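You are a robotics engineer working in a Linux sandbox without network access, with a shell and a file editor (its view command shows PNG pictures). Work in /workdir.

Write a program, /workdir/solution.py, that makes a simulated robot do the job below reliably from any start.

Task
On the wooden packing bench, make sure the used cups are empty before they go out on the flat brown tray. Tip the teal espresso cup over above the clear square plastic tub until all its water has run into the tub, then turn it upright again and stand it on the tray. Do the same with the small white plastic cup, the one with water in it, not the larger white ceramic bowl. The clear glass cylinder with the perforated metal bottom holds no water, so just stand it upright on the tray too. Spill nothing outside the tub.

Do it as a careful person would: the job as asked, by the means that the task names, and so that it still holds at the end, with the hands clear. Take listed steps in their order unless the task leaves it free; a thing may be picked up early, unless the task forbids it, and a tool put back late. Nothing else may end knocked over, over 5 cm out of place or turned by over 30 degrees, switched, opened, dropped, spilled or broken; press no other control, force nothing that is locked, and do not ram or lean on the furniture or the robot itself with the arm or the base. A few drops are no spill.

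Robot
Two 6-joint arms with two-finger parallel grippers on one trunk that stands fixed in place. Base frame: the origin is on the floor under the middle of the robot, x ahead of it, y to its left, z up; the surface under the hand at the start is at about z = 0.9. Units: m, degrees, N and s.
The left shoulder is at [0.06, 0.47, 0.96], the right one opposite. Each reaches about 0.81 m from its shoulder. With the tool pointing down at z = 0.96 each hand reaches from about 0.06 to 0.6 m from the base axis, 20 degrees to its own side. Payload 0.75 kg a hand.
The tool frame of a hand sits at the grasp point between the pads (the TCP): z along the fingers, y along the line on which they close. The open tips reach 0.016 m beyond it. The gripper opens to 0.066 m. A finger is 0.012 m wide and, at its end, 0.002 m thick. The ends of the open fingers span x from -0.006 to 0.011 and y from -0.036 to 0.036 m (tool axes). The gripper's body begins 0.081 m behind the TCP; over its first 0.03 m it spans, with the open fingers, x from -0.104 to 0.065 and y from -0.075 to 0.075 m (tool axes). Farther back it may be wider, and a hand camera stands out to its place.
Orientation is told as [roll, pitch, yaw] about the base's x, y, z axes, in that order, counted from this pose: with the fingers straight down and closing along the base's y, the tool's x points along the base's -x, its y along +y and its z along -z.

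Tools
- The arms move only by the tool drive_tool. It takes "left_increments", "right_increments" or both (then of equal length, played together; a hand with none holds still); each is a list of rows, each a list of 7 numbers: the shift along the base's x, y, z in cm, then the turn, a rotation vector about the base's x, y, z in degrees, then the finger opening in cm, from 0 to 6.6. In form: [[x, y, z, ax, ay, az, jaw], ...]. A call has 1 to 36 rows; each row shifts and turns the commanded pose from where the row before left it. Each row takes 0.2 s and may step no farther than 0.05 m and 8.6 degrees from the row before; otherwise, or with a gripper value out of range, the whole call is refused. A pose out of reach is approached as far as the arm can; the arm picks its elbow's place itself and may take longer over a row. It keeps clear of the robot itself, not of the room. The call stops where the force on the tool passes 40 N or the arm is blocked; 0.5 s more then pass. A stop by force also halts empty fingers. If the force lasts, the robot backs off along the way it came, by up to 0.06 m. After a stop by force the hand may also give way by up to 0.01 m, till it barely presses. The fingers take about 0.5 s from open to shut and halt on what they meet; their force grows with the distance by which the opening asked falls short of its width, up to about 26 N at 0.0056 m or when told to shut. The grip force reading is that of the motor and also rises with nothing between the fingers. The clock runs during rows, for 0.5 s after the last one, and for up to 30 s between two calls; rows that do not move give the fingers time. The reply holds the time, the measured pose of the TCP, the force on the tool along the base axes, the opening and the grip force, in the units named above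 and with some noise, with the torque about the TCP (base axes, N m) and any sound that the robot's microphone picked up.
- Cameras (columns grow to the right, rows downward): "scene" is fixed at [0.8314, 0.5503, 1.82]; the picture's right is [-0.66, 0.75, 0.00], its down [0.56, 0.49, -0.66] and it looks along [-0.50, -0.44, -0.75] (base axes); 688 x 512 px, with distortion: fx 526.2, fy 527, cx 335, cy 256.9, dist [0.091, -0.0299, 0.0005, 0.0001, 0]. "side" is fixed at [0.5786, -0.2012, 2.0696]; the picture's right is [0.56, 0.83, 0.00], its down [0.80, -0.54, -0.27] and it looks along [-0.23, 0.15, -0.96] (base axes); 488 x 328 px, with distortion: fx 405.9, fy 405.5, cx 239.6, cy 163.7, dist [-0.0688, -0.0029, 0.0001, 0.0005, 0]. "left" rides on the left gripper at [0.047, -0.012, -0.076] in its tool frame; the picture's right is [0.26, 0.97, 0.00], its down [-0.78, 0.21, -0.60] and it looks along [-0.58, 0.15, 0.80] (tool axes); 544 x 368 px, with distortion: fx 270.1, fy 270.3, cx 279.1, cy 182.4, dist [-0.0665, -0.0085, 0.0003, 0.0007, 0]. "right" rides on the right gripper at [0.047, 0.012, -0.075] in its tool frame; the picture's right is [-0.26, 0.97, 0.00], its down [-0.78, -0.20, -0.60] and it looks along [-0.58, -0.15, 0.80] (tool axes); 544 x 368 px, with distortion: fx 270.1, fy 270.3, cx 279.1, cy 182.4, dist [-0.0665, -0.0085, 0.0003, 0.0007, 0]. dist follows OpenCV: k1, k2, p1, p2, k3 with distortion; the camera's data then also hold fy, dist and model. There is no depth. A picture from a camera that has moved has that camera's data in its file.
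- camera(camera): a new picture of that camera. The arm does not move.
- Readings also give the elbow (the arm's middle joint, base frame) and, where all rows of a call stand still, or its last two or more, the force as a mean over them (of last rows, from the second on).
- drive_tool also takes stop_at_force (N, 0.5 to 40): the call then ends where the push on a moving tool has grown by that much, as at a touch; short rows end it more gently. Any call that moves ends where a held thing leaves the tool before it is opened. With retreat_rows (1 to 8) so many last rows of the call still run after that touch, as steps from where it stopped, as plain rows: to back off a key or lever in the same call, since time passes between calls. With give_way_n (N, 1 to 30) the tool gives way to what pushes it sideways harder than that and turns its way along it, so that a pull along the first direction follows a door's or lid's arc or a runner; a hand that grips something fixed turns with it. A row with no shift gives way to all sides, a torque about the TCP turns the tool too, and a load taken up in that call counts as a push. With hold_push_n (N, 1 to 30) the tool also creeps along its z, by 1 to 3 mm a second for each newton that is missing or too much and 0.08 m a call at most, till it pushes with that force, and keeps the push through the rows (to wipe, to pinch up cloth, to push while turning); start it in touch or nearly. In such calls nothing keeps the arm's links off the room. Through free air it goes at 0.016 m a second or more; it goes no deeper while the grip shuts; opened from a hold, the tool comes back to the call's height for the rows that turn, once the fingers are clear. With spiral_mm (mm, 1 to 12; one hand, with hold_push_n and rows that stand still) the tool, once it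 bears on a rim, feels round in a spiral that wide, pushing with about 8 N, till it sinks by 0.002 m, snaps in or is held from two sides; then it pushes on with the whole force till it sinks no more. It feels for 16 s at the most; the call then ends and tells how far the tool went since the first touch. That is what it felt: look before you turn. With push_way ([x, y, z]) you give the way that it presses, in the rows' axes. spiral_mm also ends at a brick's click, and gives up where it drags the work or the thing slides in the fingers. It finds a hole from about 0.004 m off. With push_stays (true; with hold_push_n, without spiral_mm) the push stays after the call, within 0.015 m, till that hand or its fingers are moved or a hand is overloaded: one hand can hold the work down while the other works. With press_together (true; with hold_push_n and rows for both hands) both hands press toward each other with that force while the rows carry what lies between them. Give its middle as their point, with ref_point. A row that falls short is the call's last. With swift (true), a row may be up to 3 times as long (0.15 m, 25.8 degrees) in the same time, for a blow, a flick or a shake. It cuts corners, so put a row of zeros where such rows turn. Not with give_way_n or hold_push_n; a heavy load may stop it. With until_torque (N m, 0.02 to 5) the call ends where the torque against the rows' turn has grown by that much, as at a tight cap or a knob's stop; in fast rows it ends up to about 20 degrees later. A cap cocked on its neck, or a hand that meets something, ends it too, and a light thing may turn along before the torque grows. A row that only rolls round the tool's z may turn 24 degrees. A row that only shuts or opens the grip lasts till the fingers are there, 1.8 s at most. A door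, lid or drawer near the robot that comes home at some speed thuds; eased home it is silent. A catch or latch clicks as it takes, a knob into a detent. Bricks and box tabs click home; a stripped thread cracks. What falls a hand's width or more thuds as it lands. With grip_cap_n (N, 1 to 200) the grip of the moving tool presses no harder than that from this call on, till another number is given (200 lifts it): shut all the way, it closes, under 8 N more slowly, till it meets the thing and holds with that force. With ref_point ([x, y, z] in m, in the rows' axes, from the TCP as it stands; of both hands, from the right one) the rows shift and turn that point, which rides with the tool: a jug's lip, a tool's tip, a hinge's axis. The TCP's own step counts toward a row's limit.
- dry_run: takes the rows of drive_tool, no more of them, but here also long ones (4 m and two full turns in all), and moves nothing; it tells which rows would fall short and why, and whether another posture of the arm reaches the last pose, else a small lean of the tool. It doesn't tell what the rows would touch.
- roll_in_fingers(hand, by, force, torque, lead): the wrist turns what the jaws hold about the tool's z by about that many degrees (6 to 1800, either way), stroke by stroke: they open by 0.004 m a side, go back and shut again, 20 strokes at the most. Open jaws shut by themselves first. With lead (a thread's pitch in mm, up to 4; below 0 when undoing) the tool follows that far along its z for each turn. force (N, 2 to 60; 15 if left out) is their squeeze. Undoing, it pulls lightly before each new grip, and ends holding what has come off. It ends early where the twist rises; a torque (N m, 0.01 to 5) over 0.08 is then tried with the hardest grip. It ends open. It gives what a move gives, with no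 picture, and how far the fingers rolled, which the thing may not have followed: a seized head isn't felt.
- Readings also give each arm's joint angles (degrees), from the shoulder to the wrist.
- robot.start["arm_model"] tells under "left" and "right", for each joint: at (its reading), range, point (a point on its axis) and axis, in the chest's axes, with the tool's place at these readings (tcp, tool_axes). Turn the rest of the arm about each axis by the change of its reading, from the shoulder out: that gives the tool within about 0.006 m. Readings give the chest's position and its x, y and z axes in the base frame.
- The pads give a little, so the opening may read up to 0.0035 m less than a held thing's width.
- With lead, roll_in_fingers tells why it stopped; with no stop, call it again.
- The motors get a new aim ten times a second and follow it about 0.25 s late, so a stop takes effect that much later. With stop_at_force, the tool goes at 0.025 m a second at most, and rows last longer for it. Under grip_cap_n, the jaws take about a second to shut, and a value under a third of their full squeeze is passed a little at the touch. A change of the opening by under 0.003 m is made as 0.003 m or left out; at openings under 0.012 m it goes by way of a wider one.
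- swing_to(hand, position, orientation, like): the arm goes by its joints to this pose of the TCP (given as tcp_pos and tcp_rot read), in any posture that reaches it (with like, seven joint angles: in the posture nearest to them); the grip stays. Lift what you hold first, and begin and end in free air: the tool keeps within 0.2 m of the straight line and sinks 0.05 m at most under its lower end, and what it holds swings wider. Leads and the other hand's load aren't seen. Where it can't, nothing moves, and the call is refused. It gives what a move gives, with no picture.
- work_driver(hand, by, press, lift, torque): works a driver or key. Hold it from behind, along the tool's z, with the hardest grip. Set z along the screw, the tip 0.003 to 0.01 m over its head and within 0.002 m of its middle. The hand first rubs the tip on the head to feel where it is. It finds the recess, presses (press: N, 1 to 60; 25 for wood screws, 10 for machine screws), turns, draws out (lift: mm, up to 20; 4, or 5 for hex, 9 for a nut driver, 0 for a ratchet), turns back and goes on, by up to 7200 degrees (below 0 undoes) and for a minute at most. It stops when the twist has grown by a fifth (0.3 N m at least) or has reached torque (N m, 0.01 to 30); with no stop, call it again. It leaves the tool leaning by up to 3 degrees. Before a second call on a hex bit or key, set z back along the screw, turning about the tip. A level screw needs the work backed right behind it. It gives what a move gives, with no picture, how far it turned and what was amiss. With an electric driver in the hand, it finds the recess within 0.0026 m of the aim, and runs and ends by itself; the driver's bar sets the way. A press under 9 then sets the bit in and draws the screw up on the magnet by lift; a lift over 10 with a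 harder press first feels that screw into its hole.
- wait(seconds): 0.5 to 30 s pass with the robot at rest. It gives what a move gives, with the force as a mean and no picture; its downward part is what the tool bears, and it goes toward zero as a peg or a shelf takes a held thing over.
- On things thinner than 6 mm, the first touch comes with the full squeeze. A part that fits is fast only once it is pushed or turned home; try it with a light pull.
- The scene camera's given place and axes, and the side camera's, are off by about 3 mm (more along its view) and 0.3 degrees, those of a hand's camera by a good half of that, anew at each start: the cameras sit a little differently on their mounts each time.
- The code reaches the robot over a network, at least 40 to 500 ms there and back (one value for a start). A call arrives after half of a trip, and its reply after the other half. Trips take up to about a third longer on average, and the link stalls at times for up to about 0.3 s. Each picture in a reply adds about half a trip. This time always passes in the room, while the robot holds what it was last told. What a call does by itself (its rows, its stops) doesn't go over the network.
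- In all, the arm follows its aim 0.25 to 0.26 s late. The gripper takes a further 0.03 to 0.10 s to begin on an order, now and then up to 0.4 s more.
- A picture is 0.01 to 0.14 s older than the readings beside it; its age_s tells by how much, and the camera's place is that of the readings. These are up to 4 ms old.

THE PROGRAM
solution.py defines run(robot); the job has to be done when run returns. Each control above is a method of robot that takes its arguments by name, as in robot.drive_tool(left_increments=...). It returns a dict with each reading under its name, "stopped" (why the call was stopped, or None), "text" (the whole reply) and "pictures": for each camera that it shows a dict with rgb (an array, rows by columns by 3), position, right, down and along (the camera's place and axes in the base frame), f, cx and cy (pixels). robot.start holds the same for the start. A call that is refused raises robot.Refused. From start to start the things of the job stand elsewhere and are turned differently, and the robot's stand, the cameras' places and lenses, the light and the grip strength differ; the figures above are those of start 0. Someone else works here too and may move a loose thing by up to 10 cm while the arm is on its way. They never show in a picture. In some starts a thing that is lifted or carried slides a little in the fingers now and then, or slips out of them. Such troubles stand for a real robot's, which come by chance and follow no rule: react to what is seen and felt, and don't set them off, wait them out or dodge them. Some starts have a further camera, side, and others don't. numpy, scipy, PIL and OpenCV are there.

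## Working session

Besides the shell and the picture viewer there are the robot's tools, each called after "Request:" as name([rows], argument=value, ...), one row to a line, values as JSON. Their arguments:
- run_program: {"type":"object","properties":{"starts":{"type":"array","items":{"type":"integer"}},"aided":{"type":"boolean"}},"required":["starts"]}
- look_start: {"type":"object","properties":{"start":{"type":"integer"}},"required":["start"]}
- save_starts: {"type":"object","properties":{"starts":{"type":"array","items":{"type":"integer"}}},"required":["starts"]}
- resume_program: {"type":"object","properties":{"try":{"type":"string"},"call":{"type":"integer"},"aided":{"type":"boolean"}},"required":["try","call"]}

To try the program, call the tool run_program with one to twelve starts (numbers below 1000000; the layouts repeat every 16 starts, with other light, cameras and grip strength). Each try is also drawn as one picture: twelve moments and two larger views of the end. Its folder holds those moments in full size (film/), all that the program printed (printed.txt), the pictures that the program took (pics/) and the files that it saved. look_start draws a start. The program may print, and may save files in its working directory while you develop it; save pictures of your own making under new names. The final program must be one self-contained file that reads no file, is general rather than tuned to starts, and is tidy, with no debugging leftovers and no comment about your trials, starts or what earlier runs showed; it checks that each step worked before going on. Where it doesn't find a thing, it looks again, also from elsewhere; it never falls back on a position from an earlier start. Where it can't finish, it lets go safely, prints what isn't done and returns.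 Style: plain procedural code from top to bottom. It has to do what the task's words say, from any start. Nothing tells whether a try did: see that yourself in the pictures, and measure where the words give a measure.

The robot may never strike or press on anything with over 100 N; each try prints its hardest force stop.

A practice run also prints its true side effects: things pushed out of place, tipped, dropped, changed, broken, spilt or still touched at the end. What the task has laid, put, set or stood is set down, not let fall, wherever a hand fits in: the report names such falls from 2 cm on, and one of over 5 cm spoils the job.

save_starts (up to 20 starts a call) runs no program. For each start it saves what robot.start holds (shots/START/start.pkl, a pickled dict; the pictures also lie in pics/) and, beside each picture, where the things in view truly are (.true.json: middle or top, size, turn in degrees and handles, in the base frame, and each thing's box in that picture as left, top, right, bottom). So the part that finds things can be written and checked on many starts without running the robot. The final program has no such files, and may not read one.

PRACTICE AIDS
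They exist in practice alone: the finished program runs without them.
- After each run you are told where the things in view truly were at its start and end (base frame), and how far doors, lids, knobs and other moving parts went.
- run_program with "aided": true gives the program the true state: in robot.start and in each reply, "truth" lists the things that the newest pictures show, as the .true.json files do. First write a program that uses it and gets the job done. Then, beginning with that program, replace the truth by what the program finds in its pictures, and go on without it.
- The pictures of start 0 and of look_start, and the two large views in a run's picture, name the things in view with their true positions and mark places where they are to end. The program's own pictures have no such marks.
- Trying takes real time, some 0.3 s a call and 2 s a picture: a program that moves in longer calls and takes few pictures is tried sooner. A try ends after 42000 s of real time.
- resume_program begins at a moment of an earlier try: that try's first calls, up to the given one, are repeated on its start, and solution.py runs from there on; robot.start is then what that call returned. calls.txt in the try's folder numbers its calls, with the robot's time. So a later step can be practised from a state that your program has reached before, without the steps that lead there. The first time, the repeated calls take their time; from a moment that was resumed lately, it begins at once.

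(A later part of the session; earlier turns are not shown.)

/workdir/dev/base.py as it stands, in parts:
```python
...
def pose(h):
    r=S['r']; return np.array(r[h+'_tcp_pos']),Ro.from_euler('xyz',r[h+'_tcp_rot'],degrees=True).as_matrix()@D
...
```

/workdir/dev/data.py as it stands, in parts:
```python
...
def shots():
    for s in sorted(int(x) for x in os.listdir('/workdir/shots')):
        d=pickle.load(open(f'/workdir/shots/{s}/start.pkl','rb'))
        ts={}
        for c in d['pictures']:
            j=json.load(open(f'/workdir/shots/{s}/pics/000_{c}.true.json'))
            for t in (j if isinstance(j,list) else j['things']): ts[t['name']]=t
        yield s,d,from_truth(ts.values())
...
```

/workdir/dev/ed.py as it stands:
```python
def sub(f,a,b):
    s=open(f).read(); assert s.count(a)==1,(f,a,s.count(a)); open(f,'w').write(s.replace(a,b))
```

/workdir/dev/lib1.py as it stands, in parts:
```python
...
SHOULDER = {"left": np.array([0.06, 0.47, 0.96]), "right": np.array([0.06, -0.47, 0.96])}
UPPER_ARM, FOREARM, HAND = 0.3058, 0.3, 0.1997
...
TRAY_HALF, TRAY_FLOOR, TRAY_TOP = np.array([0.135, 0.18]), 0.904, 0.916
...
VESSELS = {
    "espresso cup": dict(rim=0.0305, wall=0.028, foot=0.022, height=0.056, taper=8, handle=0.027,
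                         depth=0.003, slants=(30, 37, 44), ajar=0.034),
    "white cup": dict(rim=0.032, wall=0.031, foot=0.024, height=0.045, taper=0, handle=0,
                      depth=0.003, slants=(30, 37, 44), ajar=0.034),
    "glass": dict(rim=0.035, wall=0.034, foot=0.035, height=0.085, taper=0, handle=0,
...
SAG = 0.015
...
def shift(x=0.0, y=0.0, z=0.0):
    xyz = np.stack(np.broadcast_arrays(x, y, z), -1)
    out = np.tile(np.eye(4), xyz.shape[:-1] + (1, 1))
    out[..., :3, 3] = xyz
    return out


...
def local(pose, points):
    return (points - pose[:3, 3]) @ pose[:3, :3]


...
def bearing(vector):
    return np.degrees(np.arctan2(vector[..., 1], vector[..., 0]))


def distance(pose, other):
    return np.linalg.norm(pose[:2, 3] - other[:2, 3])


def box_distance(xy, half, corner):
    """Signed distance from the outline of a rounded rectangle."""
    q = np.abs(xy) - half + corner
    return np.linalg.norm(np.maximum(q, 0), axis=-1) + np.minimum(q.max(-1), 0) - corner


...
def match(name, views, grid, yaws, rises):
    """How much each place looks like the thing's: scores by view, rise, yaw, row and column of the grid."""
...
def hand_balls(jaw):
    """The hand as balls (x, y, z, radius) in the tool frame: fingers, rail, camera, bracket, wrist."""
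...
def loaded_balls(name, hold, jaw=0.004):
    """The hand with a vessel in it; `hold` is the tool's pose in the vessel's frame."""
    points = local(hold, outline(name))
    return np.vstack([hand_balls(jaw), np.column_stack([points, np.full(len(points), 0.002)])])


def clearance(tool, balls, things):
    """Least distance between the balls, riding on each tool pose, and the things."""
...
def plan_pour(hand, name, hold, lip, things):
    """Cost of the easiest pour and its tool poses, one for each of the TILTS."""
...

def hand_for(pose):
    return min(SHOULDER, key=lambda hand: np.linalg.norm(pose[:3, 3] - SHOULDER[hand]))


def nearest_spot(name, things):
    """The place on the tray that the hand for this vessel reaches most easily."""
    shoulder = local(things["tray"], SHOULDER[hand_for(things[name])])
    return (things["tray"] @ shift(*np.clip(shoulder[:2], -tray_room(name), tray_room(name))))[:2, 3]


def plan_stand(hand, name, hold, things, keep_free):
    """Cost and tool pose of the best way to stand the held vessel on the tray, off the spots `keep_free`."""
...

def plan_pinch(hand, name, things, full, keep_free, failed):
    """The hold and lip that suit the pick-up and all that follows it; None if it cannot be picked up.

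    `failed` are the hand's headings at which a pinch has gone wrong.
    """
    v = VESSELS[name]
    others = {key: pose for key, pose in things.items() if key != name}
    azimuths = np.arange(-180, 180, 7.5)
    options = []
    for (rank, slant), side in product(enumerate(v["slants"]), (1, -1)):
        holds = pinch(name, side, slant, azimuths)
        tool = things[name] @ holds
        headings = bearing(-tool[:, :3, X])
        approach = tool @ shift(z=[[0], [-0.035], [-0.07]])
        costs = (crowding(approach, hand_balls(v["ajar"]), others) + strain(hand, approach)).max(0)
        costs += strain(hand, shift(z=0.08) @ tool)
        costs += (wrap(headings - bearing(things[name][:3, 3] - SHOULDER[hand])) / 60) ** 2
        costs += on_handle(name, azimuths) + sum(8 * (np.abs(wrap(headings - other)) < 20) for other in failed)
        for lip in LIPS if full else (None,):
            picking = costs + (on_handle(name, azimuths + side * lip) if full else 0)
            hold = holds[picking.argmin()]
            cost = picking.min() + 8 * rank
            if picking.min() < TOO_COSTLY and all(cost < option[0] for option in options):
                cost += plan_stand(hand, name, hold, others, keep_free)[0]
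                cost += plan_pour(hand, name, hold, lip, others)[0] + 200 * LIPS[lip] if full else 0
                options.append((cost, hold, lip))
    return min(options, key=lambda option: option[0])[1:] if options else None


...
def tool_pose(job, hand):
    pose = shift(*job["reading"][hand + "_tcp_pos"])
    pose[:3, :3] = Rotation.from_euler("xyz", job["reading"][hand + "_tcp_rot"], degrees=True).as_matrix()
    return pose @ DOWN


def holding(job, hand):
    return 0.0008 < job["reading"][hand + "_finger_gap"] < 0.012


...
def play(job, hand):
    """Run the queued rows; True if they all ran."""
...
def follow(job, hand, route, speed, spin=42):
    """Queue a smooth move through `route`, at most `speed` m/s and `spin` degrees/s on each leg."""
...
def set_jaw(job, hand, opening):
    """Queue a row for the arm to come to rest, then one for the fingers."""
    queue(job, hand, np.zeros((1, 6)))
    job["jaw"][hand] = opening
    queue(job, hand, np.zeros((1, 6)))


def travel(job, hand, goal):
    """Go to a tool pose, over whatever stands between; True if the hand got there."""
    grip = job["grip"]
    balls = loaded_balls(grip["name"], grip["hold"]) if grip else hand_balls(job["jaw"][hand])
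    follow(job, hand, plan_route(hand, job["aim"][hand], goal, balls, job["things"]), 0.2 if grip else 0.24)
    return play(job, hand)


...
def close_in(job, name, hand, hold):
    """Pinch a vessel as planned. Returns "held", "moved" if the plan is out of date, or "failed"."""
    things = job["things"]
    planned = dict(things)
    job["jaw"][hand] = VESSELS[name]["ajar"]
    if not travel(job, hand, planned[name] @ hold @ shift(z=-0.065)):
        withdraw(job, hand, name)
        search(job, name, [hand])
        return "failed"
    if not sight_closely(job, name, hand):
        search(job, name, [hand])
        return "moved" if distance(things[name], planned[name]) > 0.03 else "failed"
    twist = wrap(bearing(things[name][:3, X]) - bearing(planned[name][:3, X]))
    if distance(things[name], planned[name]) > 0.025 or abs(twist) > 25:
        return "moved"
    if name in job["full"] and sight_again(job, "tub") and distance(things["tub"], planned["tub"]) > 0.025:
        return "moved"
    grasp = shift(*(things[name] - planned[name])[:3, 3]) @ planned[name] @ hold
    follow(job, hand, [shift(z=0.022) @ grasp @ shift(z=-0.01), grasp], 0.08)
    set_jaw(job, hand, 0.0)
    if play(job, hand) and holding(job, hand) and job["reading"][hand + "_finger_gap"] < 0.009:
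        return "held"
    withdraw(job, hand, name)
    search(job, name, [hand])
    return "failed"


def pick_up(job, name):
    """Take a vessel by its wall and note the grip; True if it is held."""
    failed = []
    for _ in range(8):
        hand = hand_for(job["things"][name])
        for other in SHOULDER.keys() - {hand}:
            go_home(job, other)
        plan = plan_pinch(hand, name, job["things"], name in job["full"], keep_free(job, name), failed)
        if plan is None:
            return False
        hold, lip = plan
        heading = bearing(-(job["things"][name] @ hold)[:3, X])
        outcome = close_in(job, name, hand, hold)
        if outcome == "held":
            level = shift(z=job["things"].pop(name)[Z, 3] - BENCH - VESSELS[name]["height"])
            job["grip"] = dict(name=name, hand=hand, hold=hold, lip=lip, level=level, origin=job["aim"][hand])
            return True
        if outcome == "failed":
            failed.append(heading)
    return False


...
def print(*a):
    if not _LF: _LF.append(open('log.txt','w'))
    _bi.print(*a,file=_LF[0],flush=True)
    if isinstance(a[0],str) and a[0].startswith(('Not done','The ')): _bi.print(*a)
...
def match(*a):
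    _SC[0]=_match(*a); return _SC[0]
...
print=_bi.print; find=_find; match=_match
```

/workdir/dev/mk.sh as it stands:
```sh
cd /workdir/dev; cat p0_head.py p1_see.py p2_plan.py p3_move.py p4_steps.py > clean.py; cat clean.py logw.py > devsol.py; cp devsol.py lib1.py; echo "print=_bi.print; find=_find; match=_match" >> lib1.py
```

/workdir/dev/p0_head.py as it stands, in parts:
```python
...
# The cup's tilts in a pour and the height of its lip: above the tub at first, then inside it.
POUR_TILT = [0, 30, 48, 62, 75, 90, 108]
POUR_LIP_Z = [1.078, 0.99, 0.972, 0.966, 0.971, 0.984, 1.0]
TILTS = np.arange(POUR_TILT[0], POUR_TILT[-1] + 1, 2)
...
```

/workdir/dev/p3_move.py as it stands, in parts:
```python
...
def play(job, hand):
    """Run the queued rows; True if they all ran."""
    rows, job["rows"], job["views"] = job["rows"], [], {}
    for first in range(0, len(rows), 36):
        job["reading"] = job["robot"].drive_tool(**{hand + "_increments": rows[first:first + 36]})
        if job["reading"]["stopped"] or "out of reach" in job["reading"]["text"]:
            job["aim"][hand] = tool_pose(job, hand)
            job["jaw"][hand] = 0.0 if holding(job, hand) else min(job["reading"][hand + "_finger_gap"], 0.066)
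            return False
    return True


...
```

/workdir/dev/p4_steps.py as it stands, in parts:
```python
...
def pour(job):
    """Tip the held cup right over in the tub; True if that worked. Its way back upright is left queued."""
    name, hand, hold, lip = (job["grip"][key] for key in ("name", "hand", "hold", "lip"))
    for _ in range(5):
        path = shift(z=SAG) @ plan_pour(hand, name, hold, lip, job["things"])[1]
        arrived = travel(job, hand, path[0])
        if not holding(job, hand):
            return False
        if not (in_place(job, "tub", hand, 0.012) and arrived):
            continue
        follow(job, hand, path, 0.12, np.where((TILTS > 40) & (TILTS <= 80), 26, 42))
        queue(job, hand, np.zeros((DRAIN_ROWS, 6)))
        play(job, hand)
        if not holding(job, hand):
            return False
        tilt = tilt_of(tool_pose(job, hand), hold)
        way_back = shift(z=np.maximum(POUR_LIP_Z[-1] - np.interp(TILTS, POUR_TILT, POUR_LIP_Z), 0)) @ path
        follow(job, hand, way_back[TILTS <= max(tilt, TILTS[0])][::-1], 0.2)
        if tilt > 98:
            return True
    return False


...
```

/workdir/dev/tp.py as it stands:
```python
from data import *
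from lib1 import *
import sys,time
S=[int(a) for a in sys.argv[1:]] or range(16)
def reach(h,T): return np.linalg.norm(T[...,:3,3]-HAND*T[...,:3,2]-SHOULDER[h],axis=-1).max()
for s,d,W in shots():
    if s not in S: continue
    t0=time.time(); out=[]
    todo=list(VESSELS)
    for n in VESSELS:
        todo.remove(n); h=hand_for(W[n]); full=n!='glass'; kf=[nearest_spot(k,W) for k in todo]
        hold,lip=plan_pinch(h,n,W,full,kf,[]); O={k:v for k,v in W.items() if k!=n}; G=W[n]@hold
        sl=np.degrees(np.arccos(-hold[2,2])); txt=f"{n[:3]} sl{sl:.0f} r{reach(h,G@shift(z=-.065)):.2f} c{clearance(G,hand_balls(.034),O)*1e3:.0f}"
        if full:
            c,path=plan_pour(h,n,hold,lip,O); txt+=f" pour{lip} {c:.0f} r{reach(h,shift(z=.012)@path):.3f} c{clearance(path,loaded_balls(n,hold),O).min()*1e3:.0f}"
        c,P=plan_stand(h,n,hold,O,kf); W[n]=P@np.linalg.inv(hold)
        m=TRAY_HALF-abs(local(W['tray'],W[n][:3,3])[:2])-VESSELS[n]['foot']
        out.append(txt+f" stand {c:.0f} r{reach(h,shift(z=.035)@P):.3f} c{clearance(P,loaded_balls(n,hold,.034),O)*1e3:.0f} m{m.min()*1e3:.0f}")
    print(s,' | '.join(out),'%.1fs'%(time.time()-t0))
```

```bash
cd /workdir/dev; python3 - <<'E'
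from ed import sub
sub('p4_steps.py','''    set_jaw(job, hand, 0.0)
    if play(job, hand) and holding(job, hand) and job["reading"][hand + "_finger_gap"] < 0.009:
        return "held"
''','''    held = shut(job, hand)
    short = tool_pose(job, hand)[Z, 3] - grasp[Z, 3]
    if held and short > 0.0065:
        job["aim"][hand] = shift(z=short - 0.002) @ grasp
        set_jaw(job, hand, VESSELS[name]["ajar"])
        follow(job, hand, [grasp], 0.08)
        held = shut(job, hand)
    if held:
        return "held"
''')
sub('p3_move.py','''def travel(job''','''def shut(job, hand):
    """Close the fingers; True if they have a vessel's wall squarely between them."""
    set_jaw(job, hand, 0.0)
    return play(job, hand) and holding(job, hand) and job["reading"][hand + "_finger_gap"] < 0.009


def travel(job''')
sub('p2_plan.py','''def hand_for(pose):
    return min(SHOULDER, key=lambda hand: np.linalg.norm(pose[:3, 3] - SHOULDER[hand]))
''','''def hand_for(*poses):
    """The hand that has the least far to reach for all of these places."""
    return min(SHOULDER, key=lambda hand: max(np.linalg.norm(pose[:3, 3] - SHOULDER[hand]) for pose in poses))
''')
sub('p4_steps.py','''    failed = []
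    for _ in range(8):
        hand = hand_for(job["things"][name])
''','''    things, full, failed = job["things"], name in job["full"], []
    for _ in range(8):
        hand = hand_for(things[name], things["tub" if full else name])
''')
sub('p4_steps.py','plan_pinch(hand, name, job["things"], name in job["full"], keep_free','plan_pinch(hand, name, things, full, keep_free')
sub('p4_steps.py','heading = bearing(-(job["things"][name] @ hold)','heading = bearing(-(things[name] @ hold)')
sub('p4_steps.py','level = shift(z=job["things"].pop(name)','level = shift(z=things.pop(name)')
E
sh mk.sh
python3 - <<'E'
import glob,re,pickle,numpy as np
# what was moved by the other person in earlier runs
seen=set()
for R in sorted(glob.glob('/workdir/runs/0*')):
    s=int(R.split('start')[1]) if 'start' in R else -1
    for f in ('log.txt','printed.txt'):
        try: L=open(f'{R}/{f}').read().split('\n')
        except: continue
        last={}
        for l in L:
            m=re.match(r'\s+truth (tub|tray) \[(.*?)\] (\S+)',l)
            if m and (s,m[1]) not in seen: seen.add((s,m[1])); print(R[-12:],l.strip())
E
cat > tq.py <<'E'
from data import *
from lib1 import *
import sys,time
from multiprocessing import Pool
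def reach(h,T): return np.linalg.norm(T[...,:3,3]-HAND*T[...,:3,2]-SHOULDER[h],axis=-1).max()
RAD={'tub':.085,'espresso cup':.045,'white cup':.032,'glass':.035}
def work(a):
    s,W0,k=a; rng=np.random.default_rng(s*100+k); W=dict(W0); mv=list(RAD)[k%4]
    for _ in range(200):
        r,t=rng.uniform(.04,.1),rng.uniform(0,6.3); P=shift(r*np.cos(t),r*np.sin(t))@W0[mv]
        x0=W0['tray'][0,3]-.16
        if all(distance(P,W0[o])>RAD[o]+RAD[mv]+.01 for o in RAD if o!=mv) and box_distance(local(W0['tray'],P[:3,3])[:2],TRAY_HALF,.02)>RAD[mv] and x0+RAD[mv]*.7<P[0,3]<x0+.33-RAD[mv]: break
    else: return
    W[mv]=P; todo=list(VESSELS); out=[]; bad=False
    for n in VESSELS:
        todo.remove(n); full=n!='glass'; h=hand_for(W[n],W['tub' if full else n]); kf=[nearest_spot(k,W) for k in todo]
        pl=plan_pinch(h,n,W,full,kf,[])
        if pl is None: out.append(n[:3]+' NOPLAN'); bad=True; break
        hold,lip=pl; O={k:v for k,v in W.items() if k!=n}; G=W[n]@hold
        r=[reach(h,G@shift(z=-.065)),reach(h,G),0,0]; c=[clearance(G,hand_balls(.034),O),1,1]; pc=0
        if full:
            pc,path=plan_pour(h,n,hold,lip,O); r[2]=reach(h,shift(z=SAG)@path); c[1]=clearance(path,loaded_balls(n,hold),O).min()
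        sc,Q=plan_stand(h,n,hold,O,kf); W[n]=Q@np.linalg.inv(hold); r[3]=reach(h,shift(z=.035)@Q); c[2]=clearance(Q,loaded_balls(n,hold,.034),O)
        if max(r)>.595 or min(c)<.008 or pc>25: bad=True; out.append(f"{n[:3]} r{np.round(r,3)} c{(np.array(c)*1e3).round()} pour{pc:.0f}")
    return bad,f"{s} {mv} {W0[mv][:2,3].round(2)}->{P[:2,3].round(2)} "+' | '.join(out)
J=[(s,W,k) for s,d,W in shots() if s<16 for k in range(16)]
res=[r for r in Pool(2).map(work,J) if r]
print(len(res),'cases',sum(r[0] for r in res),'bad'); [print(r[1]) for r in res if r[0]]
E
time python3 tq.py
```

```text
s/007_start7 truth tub [0.439, -0.082, 0.947] 91.0 0 [0.9, 0.995]
/009_start10 truth tub [0.43, -0.337, 0.947] 157.0 0 [0.9, 0.995]
/009_start11 truth tub [0.448, -0.106, 0.947] 99.0 0 [0.9, 0.995]
/009_start16 truth tub [0.469, -0.129, 0.947] 93.0 0 [0.9, 0.995]
/009_start18 truth tub [0.509, -0.307, 0.947] -67.0 0 [0.9, 0.995]
014_start100 truth tub [0.54, -0.272, 0.951] 9.0 3 [0.899, 1.002]
/014_start98 truth tray [0.433, 0.022, 0.908] 90.0 0 [0.9, 0.916]
256 cases 2 bad
7 tub [ 0.44 -0.07]->[ 0.51 -0.09] esp r[0.247 0.242 0.601 0.578] c[128.  23.  34.] pour27
7 tub [ 0.44 -0.07]->[ 0.51 -0.07] esp r[0.247 0.242 0.613 0.575] c[128.  23.  26.] pour50 | whi r[0.37  0.383 0.6   0.557] c[65. 32. 30.] pour25
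real	0m27.131s
user	0m43.443s
sys	0m4.153s
```

```bash
cd /workdir/dev; python3 tp.py | cut -c1-215 > t108.txt; python3 - <<'E'
from ed import sub
sub('p0_head.py','75, 90, 108]','75, 90, 114]')
sub('p0_head.py','0.984, 1.0]','0.984, 1.006]')
sub('p4_steps.py','tilt > 98','tilt > 100')
sub('p3_move.py','min(job["reading"][hand + "_finger_gap"], 0.066)','min(abs(job["reading"][hand + "_finger_gap"]), 0.066)')
E
sh mk.sh; python3 tp.py | cut -c1-215 > t114.txt; paste -d'\n' t108.txt t114.txt | sed 's/ | gla.*//'; python3 tq.py
```

```text
0 esp sl31 r0.46 c35 pour90 5 r0.576 c24 stand 11 r0.566 c33 m39 | whi sl30 r0.33 c86 pour120 4 r0.578 c25 stand 6 r0.539 c35 m36
0 esp sl31 r0.46 c35 pour90 5 r0.576 c24 stand 11 r0.566 c33 m39 | whi sl30 r0.33 c86 pour120 4 r0.578 c21 stand 6 r0.539 c35 m36
1 esp sl31 r0.42 c35 pour90 5 r0.555 c19 stand 5 r0.530 c37 m54 | whi sl30 r0.40 c34 pour120 3 r0.566 c25 stand 5 r0.460 c36 m36
1 esp sl31 r0.42 c35 pour90 5 r0.555 c19 stand 5 r0.530 c37 m54 | whi sl30 r0.40 c34 pour120 4 r0.566 c21 stand 5 r0.460 c36 m36
2 esp sl31 r0.36 c89 pour120 2 r0.520 c26 stand 5 r0.515 c55 m54 | whi sl30 r0.38 c38 pour120 1 r0.529 c25 stand 4 r0.441 c32 m49
2 esp sl31 r0.36 c89 pour120 2 r0.520 c26 stand 5 r0.515 c55 m54 | whi sl30 r0.38 c38 pour120 2 r0.529 c20 stand 4 r0.441 c32 m49
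3 esp sl31 r0.33 c92 pour120 6 r0.588 c24 stand 8 r0.556 c63 m37 | whi sl30 r0.44 c76 pour120 2 r0.548 c25 stand 6 r0.490 c29 m36
3 esp sl31 r0.33 c92 pour120 6 r0.588 c24 stand 8 r0.556 c63 m37 | whi sl30 r0.44 c76 pour120 2 r0.548 c21 stand 6 r0.490 c29 m36
4 esp sl31 r0.32 c120 pour90 4 r0.567 c27 stand 6 r0.536 c120 m49 | whi sl30 r0.44 c88 pour120 3 r0.567 c25 stand 5 r0.458 c39 m39
4 esp sl31 r0.32 c120 pour90 4 r0.567 c27 stand 6 r0.536 c120 m49 | whi sl30 r0.44 c88 pour120 4 r0.567 c21 stand 5 r0.458 c39 m39
5 esp sl31 r0.31 c82 pour120 4 r0.568 c26 stand 5 r0.525 c101 m62 | whi sl30 r0.39 c36 pour120 1 r0.525 c25 stand 5 r0.508 c37 m53
5 esp sl31 r0.31 c82 pour120 4 r0.568 c26 stand 5 r0.525 c101 m62 | whi sl30 r0.39 c36 pour120 1 r0.525 c21 stand 5 r0.508 c37 m53
6 esp sl31 r0.27 c81 pour120 3 r0.531 c26 stand 4 r0.483 c49 m54 | whi sl30 r0.32 c37 pour120 1 r0.496 c25 stand 4 r0.441 c34 m49
6 esp sl31 r0.27 c81 pour120 3 r0.531 c26 stand 4 r0.483 c49 m54 | whi sl30 r0.32 c37 pour120 1 r0.496 c21 stand 4 r0.441 c34 m49
7 esp sl45 r0.25 c128 pour90 6 r0.571 c23 stand 28 r0.581 c22 m54 | whi sl37 r0.39 c55 pour120 3 r0.569 c30 stand 12 r0.566 c25 m24
7 esp sl45 r0.25 c128 pour90 6 r0.571 c23 stand 28 r0.581 c22 m54 | whi sl37 r0.39 c55 pour120 4 r0.569 c28 stand 12 r0.566 c25 m24
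8 esp sl31 r0.29 c33 pour120 3 r0.535 c25 stand 5 r0.525 c35 m54 | whi sl30 r0.27 c34 pour120 1 r0.519 c25 stand 4 r0.468 c36 m49
8 esp sl31 r0.29 c33 pour120 3 r0.535 c25 stand 5 r0.525 c35 m54 | whi sl30 r0.27 c34 pour120 1 r0.519 c21 stand 4 r0.468 c36 m49
9 esp sl31 r0.31 c42 pour120 2 r0.537 c27 stand 7 r0.551 c57 m39 | whi sl30 r0.44 c33 pour120 1 r0.518 c25 stand 5 r0.529 c37 m49
9 esp sl31 r0.31 c42 pour120 2 r0.537 c25 stand 7 r0.551 c57 m39 | whi sl30 r0.44 c33 pour120 1 r0.518 c21 stand 5 r0.529 c37 m49
10 esp sl31 r0.42 c38 pour120 1 r0.498 c26 stand 5 r0.519 c41 m62 | whi sl30 r0.36 c45 pour120 1 r0.492 c25 stand 4 r0.432 c32 m49
10 esp sl31 r0.42 c38 pour120 1 r0.498 c26 stand 5 r0.519 c41 m62 | whi sl30 r0.36 c45 pour120 1 r0.492 c21 stand 4 r0.432 c32 m49
11 esp sl31 r0.44 c43 pour90 5 r0.569 c23 stand 13 r0.578 c30 m54 | whi sl30 r0.35 c37 pour120 3 r0.571 c25 stand 6 r0.526 c29 m36
11 esp sl31 r0.44 c43 pour90 5 r0.569 c23 stand 13 r0.578 c30 m54 | whi sl30 r0.35 c37 pour120 4 r0.571 c21 stand 6 r0.526 c29 m36
12 esp sl31 r0.28 c129 pour120 3 r0.532 c26 stand 5 r0.517 c34 m54 | whi sl30 r0.33 c34 pour120 1 r0.519 c25 stand 4 r0.467 c37 m49
12 esp sl31 r0.28 c129 pour120 3 r0.532 c26 stand 5 r0.517 c34 m54 | whi sl30 r0.33 c34 pour120 1 r0.519 c21 stand 4 r0.467 c37 m49
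13 esp sl31 r0.31 c92 pour120 4 r0.538 c22 stand 5 r0.524 c66 m75 | whi sl30 r0.43 c50 pour120 1 r0.526 c25 stand 5 r0.424 c33 m36
13 esp sl31 r0.31 c92 pour120 4 r0.538 c22 stand 5 r0.524 c66 m75 | whi sl30 r0.43 c50 pour120 1 r0.526 c21 stand 5 r0.424 c33 m36
14 esp sl31 r0.33 c55 pour120 3 r0.529 c25 stand 5 r0.515 c65 m54 | whi sl30 r0.38 c38 pour120 1 r0.494 c25 stand 4 r0.454 c35 m49
14 esp sl31 r0.33 c55 pour120 3 r0.529 c25 stand 5 r0.515 c65 m54 | whi sl30 r0.38 c38 pour120 1 r0.494 c21 stand 4 r0.454 c35 m49
15 esp sl38 r0.34 c63 pour120 2 r0.544 c26 stand 11 r0.571 c58 m39 | whi sl30 r0.42 c37 pour120 2 r0.548 c25 stand 7 r0.547 c30 m36
15 esp sl38 r0.34 c63 pour120 2 r0.544 c26 stand 11 r0.571 c58 m39 | whi sl30 r0.42 c37 pour120 2 r0.548 c21 stand 7 r0.547 c30 m36
256 cases 2 bad
7 tub [ 0.44 -0.07]->[ 0.51 -0.09] esp r[0.247 0.242 0.601 0.578] c[128.  23.  34.] pour27
7 tub [ 0.44 -0.07]->[ 0.51 -0.07] esp r[0.247 0.242 0.613 0.575] c[128.  23.  26.] pour50 | whi r[0.37  0.383 0.6   0.557] c[65. 32. 30.] pour26
```

```bash
cd /workdir/dev; sed -i 's/0.984, 1.006\]/0.984, 1.011]/' p0_head.py; sh mk.sh; python3 tp.py 0 1 7 | cut -c1-130; cp devsol.py ../solution.py; python3 mock.py 0 1 7; python3 mock.py fuzz $(seq 0 30) 2>&1 | tail -45
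```

```text
0 esp sl31 r0.46 c35 pour90 5 r0.576 c24 stand 11 r0.566 c33 m39 | whi sl30 r0.33 c86 pour120 4 r0.578 c23 stand 6 r0.539 c35 m36 
1 esp sl31 r0.42 c35 pour90 5 r0.555 c19 stand 5 r0.530 c37 m54 | whi sl30 r0.40 c34 pour120 3 r0.566 c23 stand 5 r0.460 c36 m36 |
7 esp sl45 r0.25 c128 pour90 6 r0.571 c23 stand 28 r0.581 c22 m54 | whi sl37 r0.39 c55 pour120 3 r0.569 c30 stand 12 r0.566 c25 m2
0 robot s 74 calls 18 cpu 0.6 [('espresso cup', 12), ('white cup', 40)]  []
1 robot s 73 calls 18 cpu 0.5 [('espresso cup', 12), ('white cup', 39)]  []
7 robot s 77 calls 18 cpu 0.7 [('espresso cup', 13), ('white cup', 42)]  []
0 robot s 82 calls 21 cpu 0.6 [('espresso cup', 15), ('white cup', 44)]  []
1 robot s 74 calls 19 cpu 0.5 [('espresso cup', 12), ('white cup', 39)]  []
2 robot s 107 calls 31 cpu 0.7 [('espresso cup', 15), ('white cup', 42)]  []
3 robot s 126 calls 36 cpu 1.0 [('espresso cup', 32), ('white cup', 81)]  []
4 robot s 84 calls 22 cpu 0.5 [('espresso cup', 19), ('white cup', 48)]  []
5 robot s 118 calls 35 cpu 0.8 [('espresso cup', 15), ('white cup', 51)]  []
6 robot s 87 calls 23 cpu 0.5 [('espresso cup', 26), ('white cup', 53)]  []
7 robot s 95 calls 23 cpu 0.7 [('espresso cup', 26), ('white cup', 55)]  []
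8 robot s 100 calls 29 cpu 0.8 [('espresso cup', 23), ('white cup', 67)]  []
9 robot s 89 calls 25 cpu 0.6 [('espresso cup', 20), ('white cup', 48)]  []
10 robot s 94 calls 25 cpu 0.6 [('espresso cup', 23), ('white cup', 50)]  []
11 robot s 96 calls 26 cpu 0.7 [('espresso cup', 17), ('white cup', 47)]  []
12 robot s 79 calls 21 cpu 0.5 [('espresso cup', 17), ('white cup', 44)]  []
13 robot s 83 calls 21 cpu 0.5 [('espresso cup', 12), ('white cup', 44)]  []
14 robot s 87 calls 21 cpu 0.6 [('espresso cup', 19), ('white cup', 47)]  []
15 robot s 104 calls 27 cpu 0.9 [('espresso cup', 25), ('white cup', 53)]  []
16 robot s 120 calls 34 cpu 0.9 [('espresso cup', 15), ('white cup', 43)]  []
17 robot s 91 calls 24 cpu 0.5 [('espresso cup', 22), ('white cup', 49)]  []
18 robot s 87 calls 23 cpu 0.6 [('espresso cup', 14), ('white cup', 47)]  []
19 robot s 132 calls 37 cpu 0.8 [('espresso cup', 18), ('white cup', 46)]  []
20 robot s 120 calls 31 cpu 0.8 [('espresso cup', 31), ('white cup', 64)]  []
21 robot s 88 calls 21 cpu 0.5 [('espresso cup', 24), ('white cup', 53)]  []
22 robot s 80 calls 20 cpu 0.4 [('espresso cup', 14), ('white cup', 42)]  []
23 robot s 102 calls 27 cpu 0.9 [('espresso cup', 25), ('white cup', 54)]  []
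24 robot s 90 calls 24 cpu 0.5 [('espresso cup', 30), ('white cup', 56)]  []
25 robot s 91 calls 25 cpu 0.5 [('espresso cup', 15), ('white cup', 55)]  []
26 robot s 83 calls 21 cpu 0.4 [('espresso cup', 20), ('white cup', 47)]  []
27 robot s 103 calls 29 cpu 0.8 [('espresso cup', 24), ('white cup', 61)]  []
28 robot s 83 calls 22 cpu 0.4 [('espresso cup', 21), ('white cup', 49)]  []
29 robot s 98 calls 29 cpu 0.6 [('espresso cup', 22), ('white cup', 57)]  []
30 robot s 95 calls 24 cpu 0.5 [('espresso cup', 24), ('white cup', 55)]  []
```

Request:
run_program(starts=[6,7,10,12,18,23,112,113,124,125,126,127], aided=true)

```text
start 6: the program ran to its end; ended at 79 s after 32 calls; force stops 0; side effects: none; picture: runs/016_start6/film.png
truly, at the start (base frame, m): espresso cup middle [0.32, -0.52, 0.928], turned -57.0 degrees; food tub middle [0.417, -0.261, 0.947], turned 176.0 degrees; serving tray middle [0.38, 0.02, 0.908], turned 90.0 degrees; powder measure middle [0.428, -0.481, 0.923], turned 53.0 degrees; grounds cylinder middle [0.307, 0.405, 0.942], turned -126.0 degrees; decaf stamp middle [0.55, -0.45, 0.935], turned -90.0 degrees; passed stamp middle [0.55, -0.525, 0.935], turned -90.0 degrees; bench brush middle [0.55, 0.37, 0.907], turned -82.0 degrees; cupping bowl middle [0.58, 0.56, 0.931], turned -90.0 degrees; cupping bowl middle [0.58, 0.665, 0.931], turned -90.0 degrees; index card middle [0.58, -0.29, 0.901], turned -87.0 degrees; ink pad middle [0.67, -0.57, 0.908], turned -90.0 degrees
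truly, at the end (base frame, m): espresso cup middle [0.416, -0.103, 0.932], turned -65.0 degrees; food tub middle [0.417, -0.261, 0.947], turned 176.0 degrees; serving tray middle [0.38, 0.02, 0.908], turned 90.0 degrees; powder measure middle [0.306, -0.083, 0.927], turned 118.0 degrees; grounds cylinder middle [0.326, 0.107, 0.946], turned -160.0 degrees; decaf stamp middle [0.55, -0.45, 0.935], turned -90.0 degrees; passed stamp middle [0.55, -0.525, 0.935], turned -90.0 degrees; bench brush middle [0.55, 0.37, 0.907], turned -82.0 degrees; cupping bowl middle [0.58, 0.56, 0.931], turned -90.0 degrees; cupping bowl middle [0.58, 0.665, 0.931], turned -90.0 degrees; index card middle [0.58, -0.29, 0.901], turned -87.0 degrees; ink pad middle [0.67, -0.57, 0.908], turned -90.0 degrees; probe thermometer middle [0.549, 0.143, 0.909], turned -100.0 degrees

start 7: the program ran to its end; ended at 74 s after 40 calls; force stops 0; side effects: none; picture: runs/016_start7/film.png
truly, at the start (base frame, m): espresso cup middle [0.343, -0.276, 0.928], turned -20.0 degrees; food tub middle [0.439, -0.067, 0.947], turned 88.0 degrees; serving tray middle [0.43, 0.22, 0.908], turned 90.0 degrees; powder measure middle [0.487, -0.229, 0.923], turned 68.0 degrees; grounds cylinder middle [0.409, 0.46, 0.942], turned -154.0 degrees; bench brush middle [0.6, 0.57, 0.907], turned -82.0 degrees; probe thermometer middle [0.599, 0.343, 0.909], turned -100.0 degrees; passed stamp middle [0.6, -0.325, 0.935], turned -90.0 degrees; decaf stamp middle [0.6, -0.25, 0.935], turned -90.0 degrees
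truly, at the end (base frame, m): espresso cup middle [0.443, 0.114, 0.932], turned -10.0 degrees; food tub middle [0.439, -0.067, 0.947], turned 88.0 degrees; serving tray middle [0.431, 0.222, 0.908], turned 90.0 degrees; powder measure middle [0.334, 0.114, 0.927], turned 101.0 degrees; grounds cylinder middle [0.386, 0.309, 0.946], turned -158.0 degrees; bench brush middle [0.6, 0.57, 0.907], turned -82.0 degrees; probe thermometer middle [0.599, 0.343, 0.909], turned -100.0 degrees; passed stamp middle [0.6, -0.325, 0.935], turned -90.0 degrees; decaf stamp middle [0.6, -0.25, 0.935], turned -90.0 degrees

start 10: the program ran to its end; ended at 77 s after 40 calls; force stops 0; side effects: none; picture: runs/016_start10/film.png
truly, at the start (base frame, m): espresso cup middle [0.346, -0.501, 0.928], turned -84.0 degrees; food tub middle [0.4, -0.289, 0.947], turned 164.0 degrees; serving tray middle [0.407, 0.003, 0.908], turned -88.0 degrees; powder measure middle [0.47, -0.53, 0.923], turned -53.0 degrees; grounds cylinder middle [0.472, 0.263, 0.942], turned -68.0 degrees; decaf stamp middle [0.6, -0.5, 0.935], turned -90.0 degrees; passed stamp middle [0.6, -0.575, 0.935], turned -90.0 degrees; cupping bowl middle [0.63, 0.51, 0.931], turned -90.0 degrees; bench brush middle [0.6, 0.32, 0.907], turned -82.0 degrees; cupping bowl middle [0.63, 0.615, 0.931], turned -90.0 degrees; index card middle [0.63, -0.34, 0.901], turned -87.0 degrees
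truly, at the end (base frame, m): espresso cup middle [0.462, -0.112, 0.932], turned -76.0 degrees; food tub middle [0.4, -0.289, 0.947], turned 164.0 degrees; serving tray middle [0.407, 0.003, 0.908], turned -88.0 degrees; powder measure middle [0.352, -0.09, 0.927], turned 19.0 degrees; grounds cylinder middle [0.375, 0.102, 0.946], turned -84.0 degrees; decaf stamp middle [0.6, -0.5, 0.935], turned -90.0 degrees; passed stamp middle [0.6, -0.575, 0.935], turned -90.0 degrees; cupping bowl middle [0.63, 0.51, 0.931], turned -90.0 degrees; bench brush middle [0.6, 0.32, 0.907], turned -82.0 degrees; cupping bowl middle [0.63, 0.615, 0.931], turned -90.0 degrees; index card middle [0.63, -0.34, 0.901], turned -87.0 degrees

start 12: the program ran to its end; ended at 108 s after 46 calls; force stops 0; side effects: none; picture: runs/016_start12/film.png
truly, at the start (base frame, m): espresso cup middle [0.292, -0.433, 0.928], turned -10.0 degrees; food tub middle [0.39, -0.2, 0.947], turned 90.0 degrees; serving tray middle [0.38, 0.07, 0.908], turned 90.0 degrees; powder measure middle [0.43, -0.377, 0.923], turned -69.0 degrees; grounds cylinder middle [0.335, 0.354, 0.942], turned -47.0 degrees; passed stamp middle [0.55, -0.475, 0.935], turned -90.0 degrees; decaf stamp middle [0.55, -0.4, 0.935], turned -90.0 degrees; bench brush middle [0.55, 0.42, 0.907], turned -82.0 degrees; cupping bowl middle [0.58, 0.61, 0.931], turned -90.0 degrees; probe thermometer middle [0.549, 0.193, 0.909], turned -100.0 degrees; ink pad middle [0.67, -0.52, 0.908], turned -90.0 degrees; cupping bowl middle [0.58, 0.715, 0.931], turned -90.0 degrees; index card middle [0.58, -0.24, 0.901], turned -87.0 degrees
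truly, at the end (base frame, m): espresso cup middle [0.426, -0.021, 0.932], turned -53.0 degrees; food tub middle [0.39, -0.2, 0.947], turned 90.0 degrees; serving tray middle [0.38, 0.07, 0.908], turned 90.0 degrees; powder measure middle [0.315, -0.024, 0.927], turned -44.0 degrees; grounds cylinder middle [0.336, 0.156, 0.946], turned -51.0 degrees; passed stamp middle [0.55, -0.475, 0.935], turned -90.0 degrees; decaf stamp middle [0.55, -0.4, 0.935], turned -90.0 degrees; bench brush middle [0.55, 0.42, 0.907], turned -82.0 degrees; probe thermometer middle [0.549, 0.193, 0.909], turned -100.0 degrees; ink pad middle [0.67, -0.52, 0.908], turned -90.0 degrees; index card middle [0.58, -0.24, 0.901], turned -87.0 degrees
truly, parts that move: kitchen scale tare button slides from 0 (shut) to 2 (open) mm: -0 at the start, -0 to -0 on the way, -0 at the end

start 18: the program ran to its end; ended at 74 s after 32 calls; force stops 0; side effects: none; picture: runs/016_start18/film.png
truly, at the start (base frame, m): espresso cup middle [0.391, -0.442, 0.928], turned -6.0 degrees; food tub middle [0.449, -0.272, 0.947], turned -67.0 degrees; serving tray middle [0.43, 0.02, 0.908], turned 90.0 degrees; powder measure middle [0.5, -0.427, 0.923], turned -168.0 degrees; grounds cylinder middle [0.511, 0.283, 0.942], turned 1.0 degrees; decaf stamp middle [0.6, -0.45, 0.935], turned -90.0 degrees; passed stamp middle [0.6, -0.525, 0.935], turned -90.0 degrees; bench brush middle [0.6, 0.37, 0.907], turned -82.0 degrees; cupping bowl middle [0.63, 0.56, 0.931], turned -90.0 degrees; cupping bowl middle [0.63, 0.665, 0.931], turned -90.0 degrees
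truly, at the end (base frame, m): espresso cup middle [0.484, -0.093, 0.932], turned -35.0 degrees; food tub middle [0.449, -0.272, 0.947], turned -67.0 degrees; serving tray middle [0.43, 0.02, 0.908], turned 90.0 degrees; powder measure middle [0.377, -0.09, 0.927], turned -170.0 degrees; grounds cylinder middle [0.395, 0.13, 0.946], turned -50.0 degrees; decaf stamp middle [0.6, -0.45, 0.935], turned -90.0 degrees; passed stamp middle [0.6, -0.525, 0.935], turned -90.0 degrees; bench brush middle [0.6, 0.37, 0.907], turned -82.0 degrees; cupping bowl middle [0.63, 0.56, 0.931], turned -90.0 degrees; cupping bowl middle [0.63, 0.665, 0.931], turned -90.0 degrees
truly, parts that move: kitchen scale tare button slides from 0 (shut) to 2 (open) mm: -0 at the start, -0 to -0 on the way, -0 at the end; grinder crank turns from 0 (shut) to 360 (open) degrees: -0 at the start, -0 to -0 on the way, -0 at the end

start 23: the program ran to its end; ended at 279 s after 264 calls; force stops 0; side effects: scoop cup tipped; spilled 19 ml or g; scoop cup was dropped, not set down; something was spilt; picture: runs/016_start23/film.png
truly, at the start (base frame, m): espresso cup middle [0.343, -0.276, 0.928], turned -20.0 degrees; food tub middle [0.439, -0.067, 0.947], turned 88.0 degrees; serving tray middle [0.43, 0.22, 0.908], turned 90.0 degrees; powder measure middle [0.487, -0.229, 0.923], turned 68.0 degrees; grounds cylinder middle [0.409, 0.46, 0.942], turned -154.0 degrees; bench brush middle [0.6, 0.57, 0.907], turned -82.0 degrees; probe thermometer middle [0.599, 0.343, 0.909], turned -100.0 degrees; passed stamp middle [0.6, -0.325, 0.935], turned -90.0 degrees; decaf stamp middle [0.6, -0.25, 0.935], turned -90.0 degrees
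truly, at the end (base frame, m): espresso cup middle [0.475, -0.089, 0.932], turned 57.0 degrees; food tub middle [0.44, -0.069, 0.947], turned 87.0 degrees; serving tray middle [0.43, 0.22, 0.908], turned 90.0 degrees; powder measure middle [0.476, -0.17, 0.925], turned -89.0 degrees; grounds cylinder middle [0.384, 0.308, 0.946], turned -171.0 degrees; bench brush middle [0.6, 0.57, 0.907], turned -82.0 degrees; probe thermometer middle [0.599, 0.343, 0.909], turned -100.0 degrees; passed stamp middle [0.6, -0.325, 0.935], turned -90.0 degrees; decaf stamp middle [0.6, -0.25, 0.935], turned -90.0 degrees
Not done: the espresso cup has not been emptied into the tub.
Not done: the white cup has not been emptied into the tub.
Not done: the espresso cup is not seen standing on the tray.
Not done: the white cup is not seen standing on the tray.

start 112: the program ran to its end; ended at 77 s after 32 calls; force stops 0; side effects: none; picture: runs/016_start112/film.png
truly, at the start (base frame, m): espresso cup middle [0.282, -0.254, 0.928], turned 96.0 degrees; food tub middle [0.463, -0.11, 0.947], turned 90.0 degrees; serving tray middle [0.38, 0.17, 0.908], turned 90.0 degrees; powder measure middle [0.402, -0.35, 0.923], turned -29.0 degrees; grounds cylinder middle [0.41, 0.53, 0.942], turned 100.0 degrees; passed stamp middle [0.55, -0.375, 0.935], turned -90.0 degrees; bench brush middle [0.55, 0.52, 0.907], turned -82.0 degrees; probe thermometer middle [0.549, 0.293, 0.909], turned -100.0 degrees; decaf stamp middle [0.55, -0.3, 0.935], turned -90.0 degrees; cupping bowl middle [0.58, 0.71, 0.931], turned -90.0 degrees; ink pad middle [0.67, -0.42, 0.908], turned -90.0 degrees
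truly, at the end (base frame, m): espresso cup middle [0.421, 0.051, 0.932], turned -97.0 degrees; food tub middle [0.463, -0.11, 0.947], turned 90.0 degrees; serving tray middle [0.38, 0.17, 0.908], turned 90.0 degrees; powder measure middle [0.305, 0.071, 0.927], turned 43.0 degrees; grounds cylinder middle [0.336, 0.257, 0.946], turned 59.0 degrees; bench brush middle [0.55, 0.52, 0.907], turned -82.0 degrees; passed stamp middle [0.55, -0.375, 0.935], turned -90.0 degrees; probe thermometer middle [0.549, 0.293, 0.909], turned -100.0 degrees; decaf stamp middle [0.55, -0.3, 0.935], turned -90.0 degrees; cupping bowl middle [0.58, 0.71, 0.931], turned -90.0 degrees; ink pad middle [0.67, -0.42, 0.908], turned -90.0 degrees
truly, parts that move: kitchen scale tare button slides from 0 (shut) to 2 (open) mm: -0 at the start, -0 to -0 on the way, -0 at the end

start 113: the program ran to its end; ended at 88 s after 61 calls; force stops 0; side effects: none; picture: runs/016_start113/film.png
truly, at the start (base frame, m): espresso cup middle [0.513, -0.496, 0.928], turned -80.0 degrees; food tub middle [0.546, -0.265, 0.947], turned 90.0 degrees; serving tray middle [0.48, 0.02, 0.908], turned 90.0 degrees; powder measure middle [0.518, -0.396, 0.923], turned 5.0 degrees; grounds cylinder middle [0.46, 0.374, 0.942], turned 91.0 degrees; decaf stamp middle [0.65, -0.45, 0.935], turned -90.0 degrees; passed stamp middle [0.65, -0.525, 0.935], turned -90.0 degrees; bench brush middle [0.65, 0.37, 0.907], turned -82.0 degrees
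truly, at the end (base frame, m): espresso cup middle [0.439, -0.099, 0.932], turned -67.0 degrees; food tub middle [0.546, -0.265, 0.947], turned 90.0 degrees; serving tray middle [0.48, 0.02, 0.908], turned 90.0 degrees; powder measure middle [0.523, -0.382, 0.923], turned 16.0 degrees; grounds cylinder middle [0.428, 0.104, 0.946], turned 32.0 degrees; decaf stamp middle [0.65, -0.45, 0.935], turned -90.0 degrees; passed stamp middle [0.65, -0.525, 0.935], turned -90.0 degrees; bench brush middle [0.65, 0.37, 0.907], turned -82.0 degrees; cupping bowl middle [0.68, 0.56, 0.931], turned -90.0 degrees
The white cup was not found.
Not done: the white cup has not been emptied into the tub.
Not done: the white cup is not seen standing on the tray.

start 124: the program ran to its end; ended at 69 s after 32 calls; force stops 0; side effects: none; picture: runs/016_start124/film.png
truly, at the start (base frame, m): espresso cup middle [0.292, -0.433, 0.928], turned -10.0 degrees; food tub middle [0.39, -0.2, 0.947], turned 90.0 degrees; serving tray middle [0.38, 0.07, 0.908], turned 90.0 degrees; powder measure middle [0.43, -0.377, 0.923], turned -69.0 degrees; grounds cylinder middle [0.335, 0.354, 0.942], turned -47.0 degrees; passed stamp middle [0.55, -0.475, 0.935], turned -90.0 degrees; decaf stamp middle [0.55, -0.4, 0.935], turned -90.0 degrees; bench brush middle [0.55, 0.42, 0.907], turned -82.0 degrees; cupping bowl middle [0.58, 0.61, 0.931], turned -90.0 degrees; probe thermometer middle [0.549, 0.193, 0.909], turned -100.0 degrees; ink pad middle [0.67, -0.52, 0.908], turned -90.0 degrees; cupping bowl middle [0.58, 0.715, 0.931], turned -90.0 degrees; index card middle [0.58, -0.24, 0.901], turned -87.0 degrees
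truly, at the end (base frame, m): espresso cup middle [0.424, -0.032, 0.932], turned -35.0 degrees; food tub middle [0.39, -0.2, 0.947], turned 90.0 degrees; serving tray middle [0.38, 0.07, 0.908], turned 90.0 degrees; powder measure middle [0.307, -0.021, 0.927], turned -60.0 degrees; grounds cylinder middle [0.332, 0.158, 0.946], turned -74.0 degrees; passed stamp middle [0.55, -0.475, 0.935], turned -90.0 degrees; decaf stamp middle [0.55, -0.4, 0.935], turned -90.0 degrees; bench brush middle [0.55, 0.42, 0.907], turned -82.0 degrees; cupping bowl middle [0.58, 0.61, 0.931], turned -90.0 degrees; probe thermometer middle [0.549, 0.193, 0.909], turned -100.0 degrees; cupping bowl middle [0.58, 0.715, 0.931], turned -90.0 degrees; ink pad middle [0.67, -0.52, 0.908], turned -90.0 degrees; index card middle [0.58, -0.24, 0.901], turned -87.0 degrees

start 125: the program ran to its end; ended at 71 s after 33 calls; force stops 0; side effects: none; picture: runs/016_start125/film.png
truly, at the start (base frame, m): espresso cup middle [0.413, -0.466, 0.928], turned 96.0 degrees; food tub middle [0.49, -0.3, 0.947], turned 90.0 degrees; serving tray middle [0.48, -0.03, 0.908], turned 90.0 degrees; powder measure middle [0.554, -0.538, 0.923], turned -55.0 degrees; grounds cylinder middle [0.435, 0.224, 0.942], turned 162.0 degrees; decaf stamp middle [0.65, -0.5, 0.935], turned -90.0 degrees; passed stamp middle [0.65, -0.575, 0.935], turned -90.0 degrees; cupping bowl middle [0.68, 0.51, 0.931], turned -90.0 degrees
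truly, at the end (base frame, m): espresso cup middle [0.425, -0.033, 0.932], turned 164.0 degrees; food tub middle [0.49, -0.3, 0.947], turned 90.0 degrees; serving tray middle [0.48, -0.03, 0.908], turned 90.0 degrees; powder measure middle [0.416, -0.14, 0.927], turned -4.0 degrees; grounds cylinder middle [0.412, 0.083, 0.946], turned 106.0 degrees; decaf stamp middle [0.65, -0.5, 0.935], turned -90.0 degrees; passed stamp middle [0.65, -0.575, 0.935], turned -90.0 degrees; cupping bowl middle [0.68, 0.51, 0.931], turned -90.0 degrees
truly, parts that move: print key slides from 0 (shut) to 3 (open) mm: -0 at the start, -0 to -0 on the way, -0 at the end; kitchen scale tare button slides from 0 (shut) to 2 (open) mm: -0 at the start, -0 to -0 on the way, -0 at the end

start 126: the program ran to its end; ended at 88 s after 40 calls; force stops 0; side effects: none; picture: runs/016_start126/film.png
truly, at the start (base frame, m): espresso cup middle [0.393, -0.419, 0.928], turned -27.0 degrees; food tub middle [0.428, -0.277, 0.947], turned 179.0 degrees; serving tray middle [0.43, 0.02, 0.908], turned 90.0 degrees; powder measure middle [0.505, -0.482, 0.923], turned -79.0 degrees; grounds cylinder middle [0.422, 0.311, 0.942], turned 40.0 degrees; decaf stamp middle [0.6, -0.45, 0.935], turned -90.0 degrees; passed stamp middle [0.6, -0.525, 0.935], turned -90.0 degrees; bench brush middle [0.6, 0.37, 0.907], turned -82.0 degrees; cupping bowl middle [0.63, 0.56, 0.931], turned -90.0 degrees; cupping bowl middle [0.63, 0.665, 0.931], turned -90.0 degrees
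truly, at the end (base frame, m): espresso cup middle [0.48, -0.095, 0.932], turned -63.0 degrees; food tub middle [0.428, -0.277, 0.947], turned 179.0 degrees; serving tray middle [0.431, 0.021, 0.908], turned 90.0 degrees; powder measure middle [0.373, -0.07, 0.927], turned -14.0 degrees; grounds cylinder middle [0.383, 0.108, 0.946], turned 26.0 degrees; decaf stamp middle [0.6, -0.45, 0.935], turned -90.0 degrees; passed stamp middle [0.6, -0.525, 0.935], turned -90.0 degrees; bench brush middle [0.6, 0.37, 0.907], turned -82.0 degrees; cupping bowl middle [0.63, 0.56, 0.931], turned -90.0 degrees; cupping bowl middle [0.63, 0.665, 0.931], turned -90.0 degrees
truly, parts that move: print key slides from 0 (shut) to 3 (open) mm: -0 at the start, -0 to -0 on the way, -0 at the end

start 127: the program ran to its end; ended at 69 s after 40 calls; force stops 0; side effects: none; picture: runs/016_start127/film.png
truly, at the start (base frame, m): espresso cup middle [0.387, -0.414, 0.928], turned 143.0 degrees; food tub middle [0.458, -0.153, 0.947], turned -177.0 degrees; serving tray middle [0.4, 0.199, 0.908], turned -91.0 degrees; powder measure middle [0.459, -0.276, 0.923], turned 1.0 degrees; grounds cylinder middle [0.355, 0.458, 0.942], turned -17.0 degrees; passed stamp middle [0.6, -0.425, 0.935], turned -90.0 degrees; bench brush middle [0.6, 0.47, 0.907], turned -82.0 degrees; decaf stamp middle [0.6, -0.35, 0.935], turned -90.0 degrees; probe thermometer middle [0.599, 0.243, 0.909], turned -100.0 degrees; cupping bowl middle [0.63, 0.66, 0.931], turned -90.0 degrees
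truly, at the end (base frame, m): espresso cup middle [0.434, 0.08, 0.932], turned -118.0 degrees; food tub middle [0.458, -0.153, 0.947], turned -177.0 degrees; serving tray middle [0.4, 0.2, 0.908], turned -91.0 degrees; powder measure middle [0.333, 0.083, 0.927], turned -4.0 degrees; grounds cylinder middle [0.351, 0.292, 0.946], turned -30.0 degrees; passed stamp middle [0.6, -0.425, 0.935], turned -90.0 degrees; bench brush middle [0.6, 0.47, 0.907], turned -82.0 degrees; decaf stamp middle [0.6, -0.35, 0.935], turned -90.0 degrees; probe thermometer middle [0.599, 0.243, 0.909], turned -100.0 degrees; cupping bowl middle [0.63, 0.66, 0.931], turned -90.0 degrees
truly, parts that move: kitchen scale tare button slides from 0 (shut) to 2 (open) mm: -0 at the start, -0 to -0 on the way, -0 at the end
```

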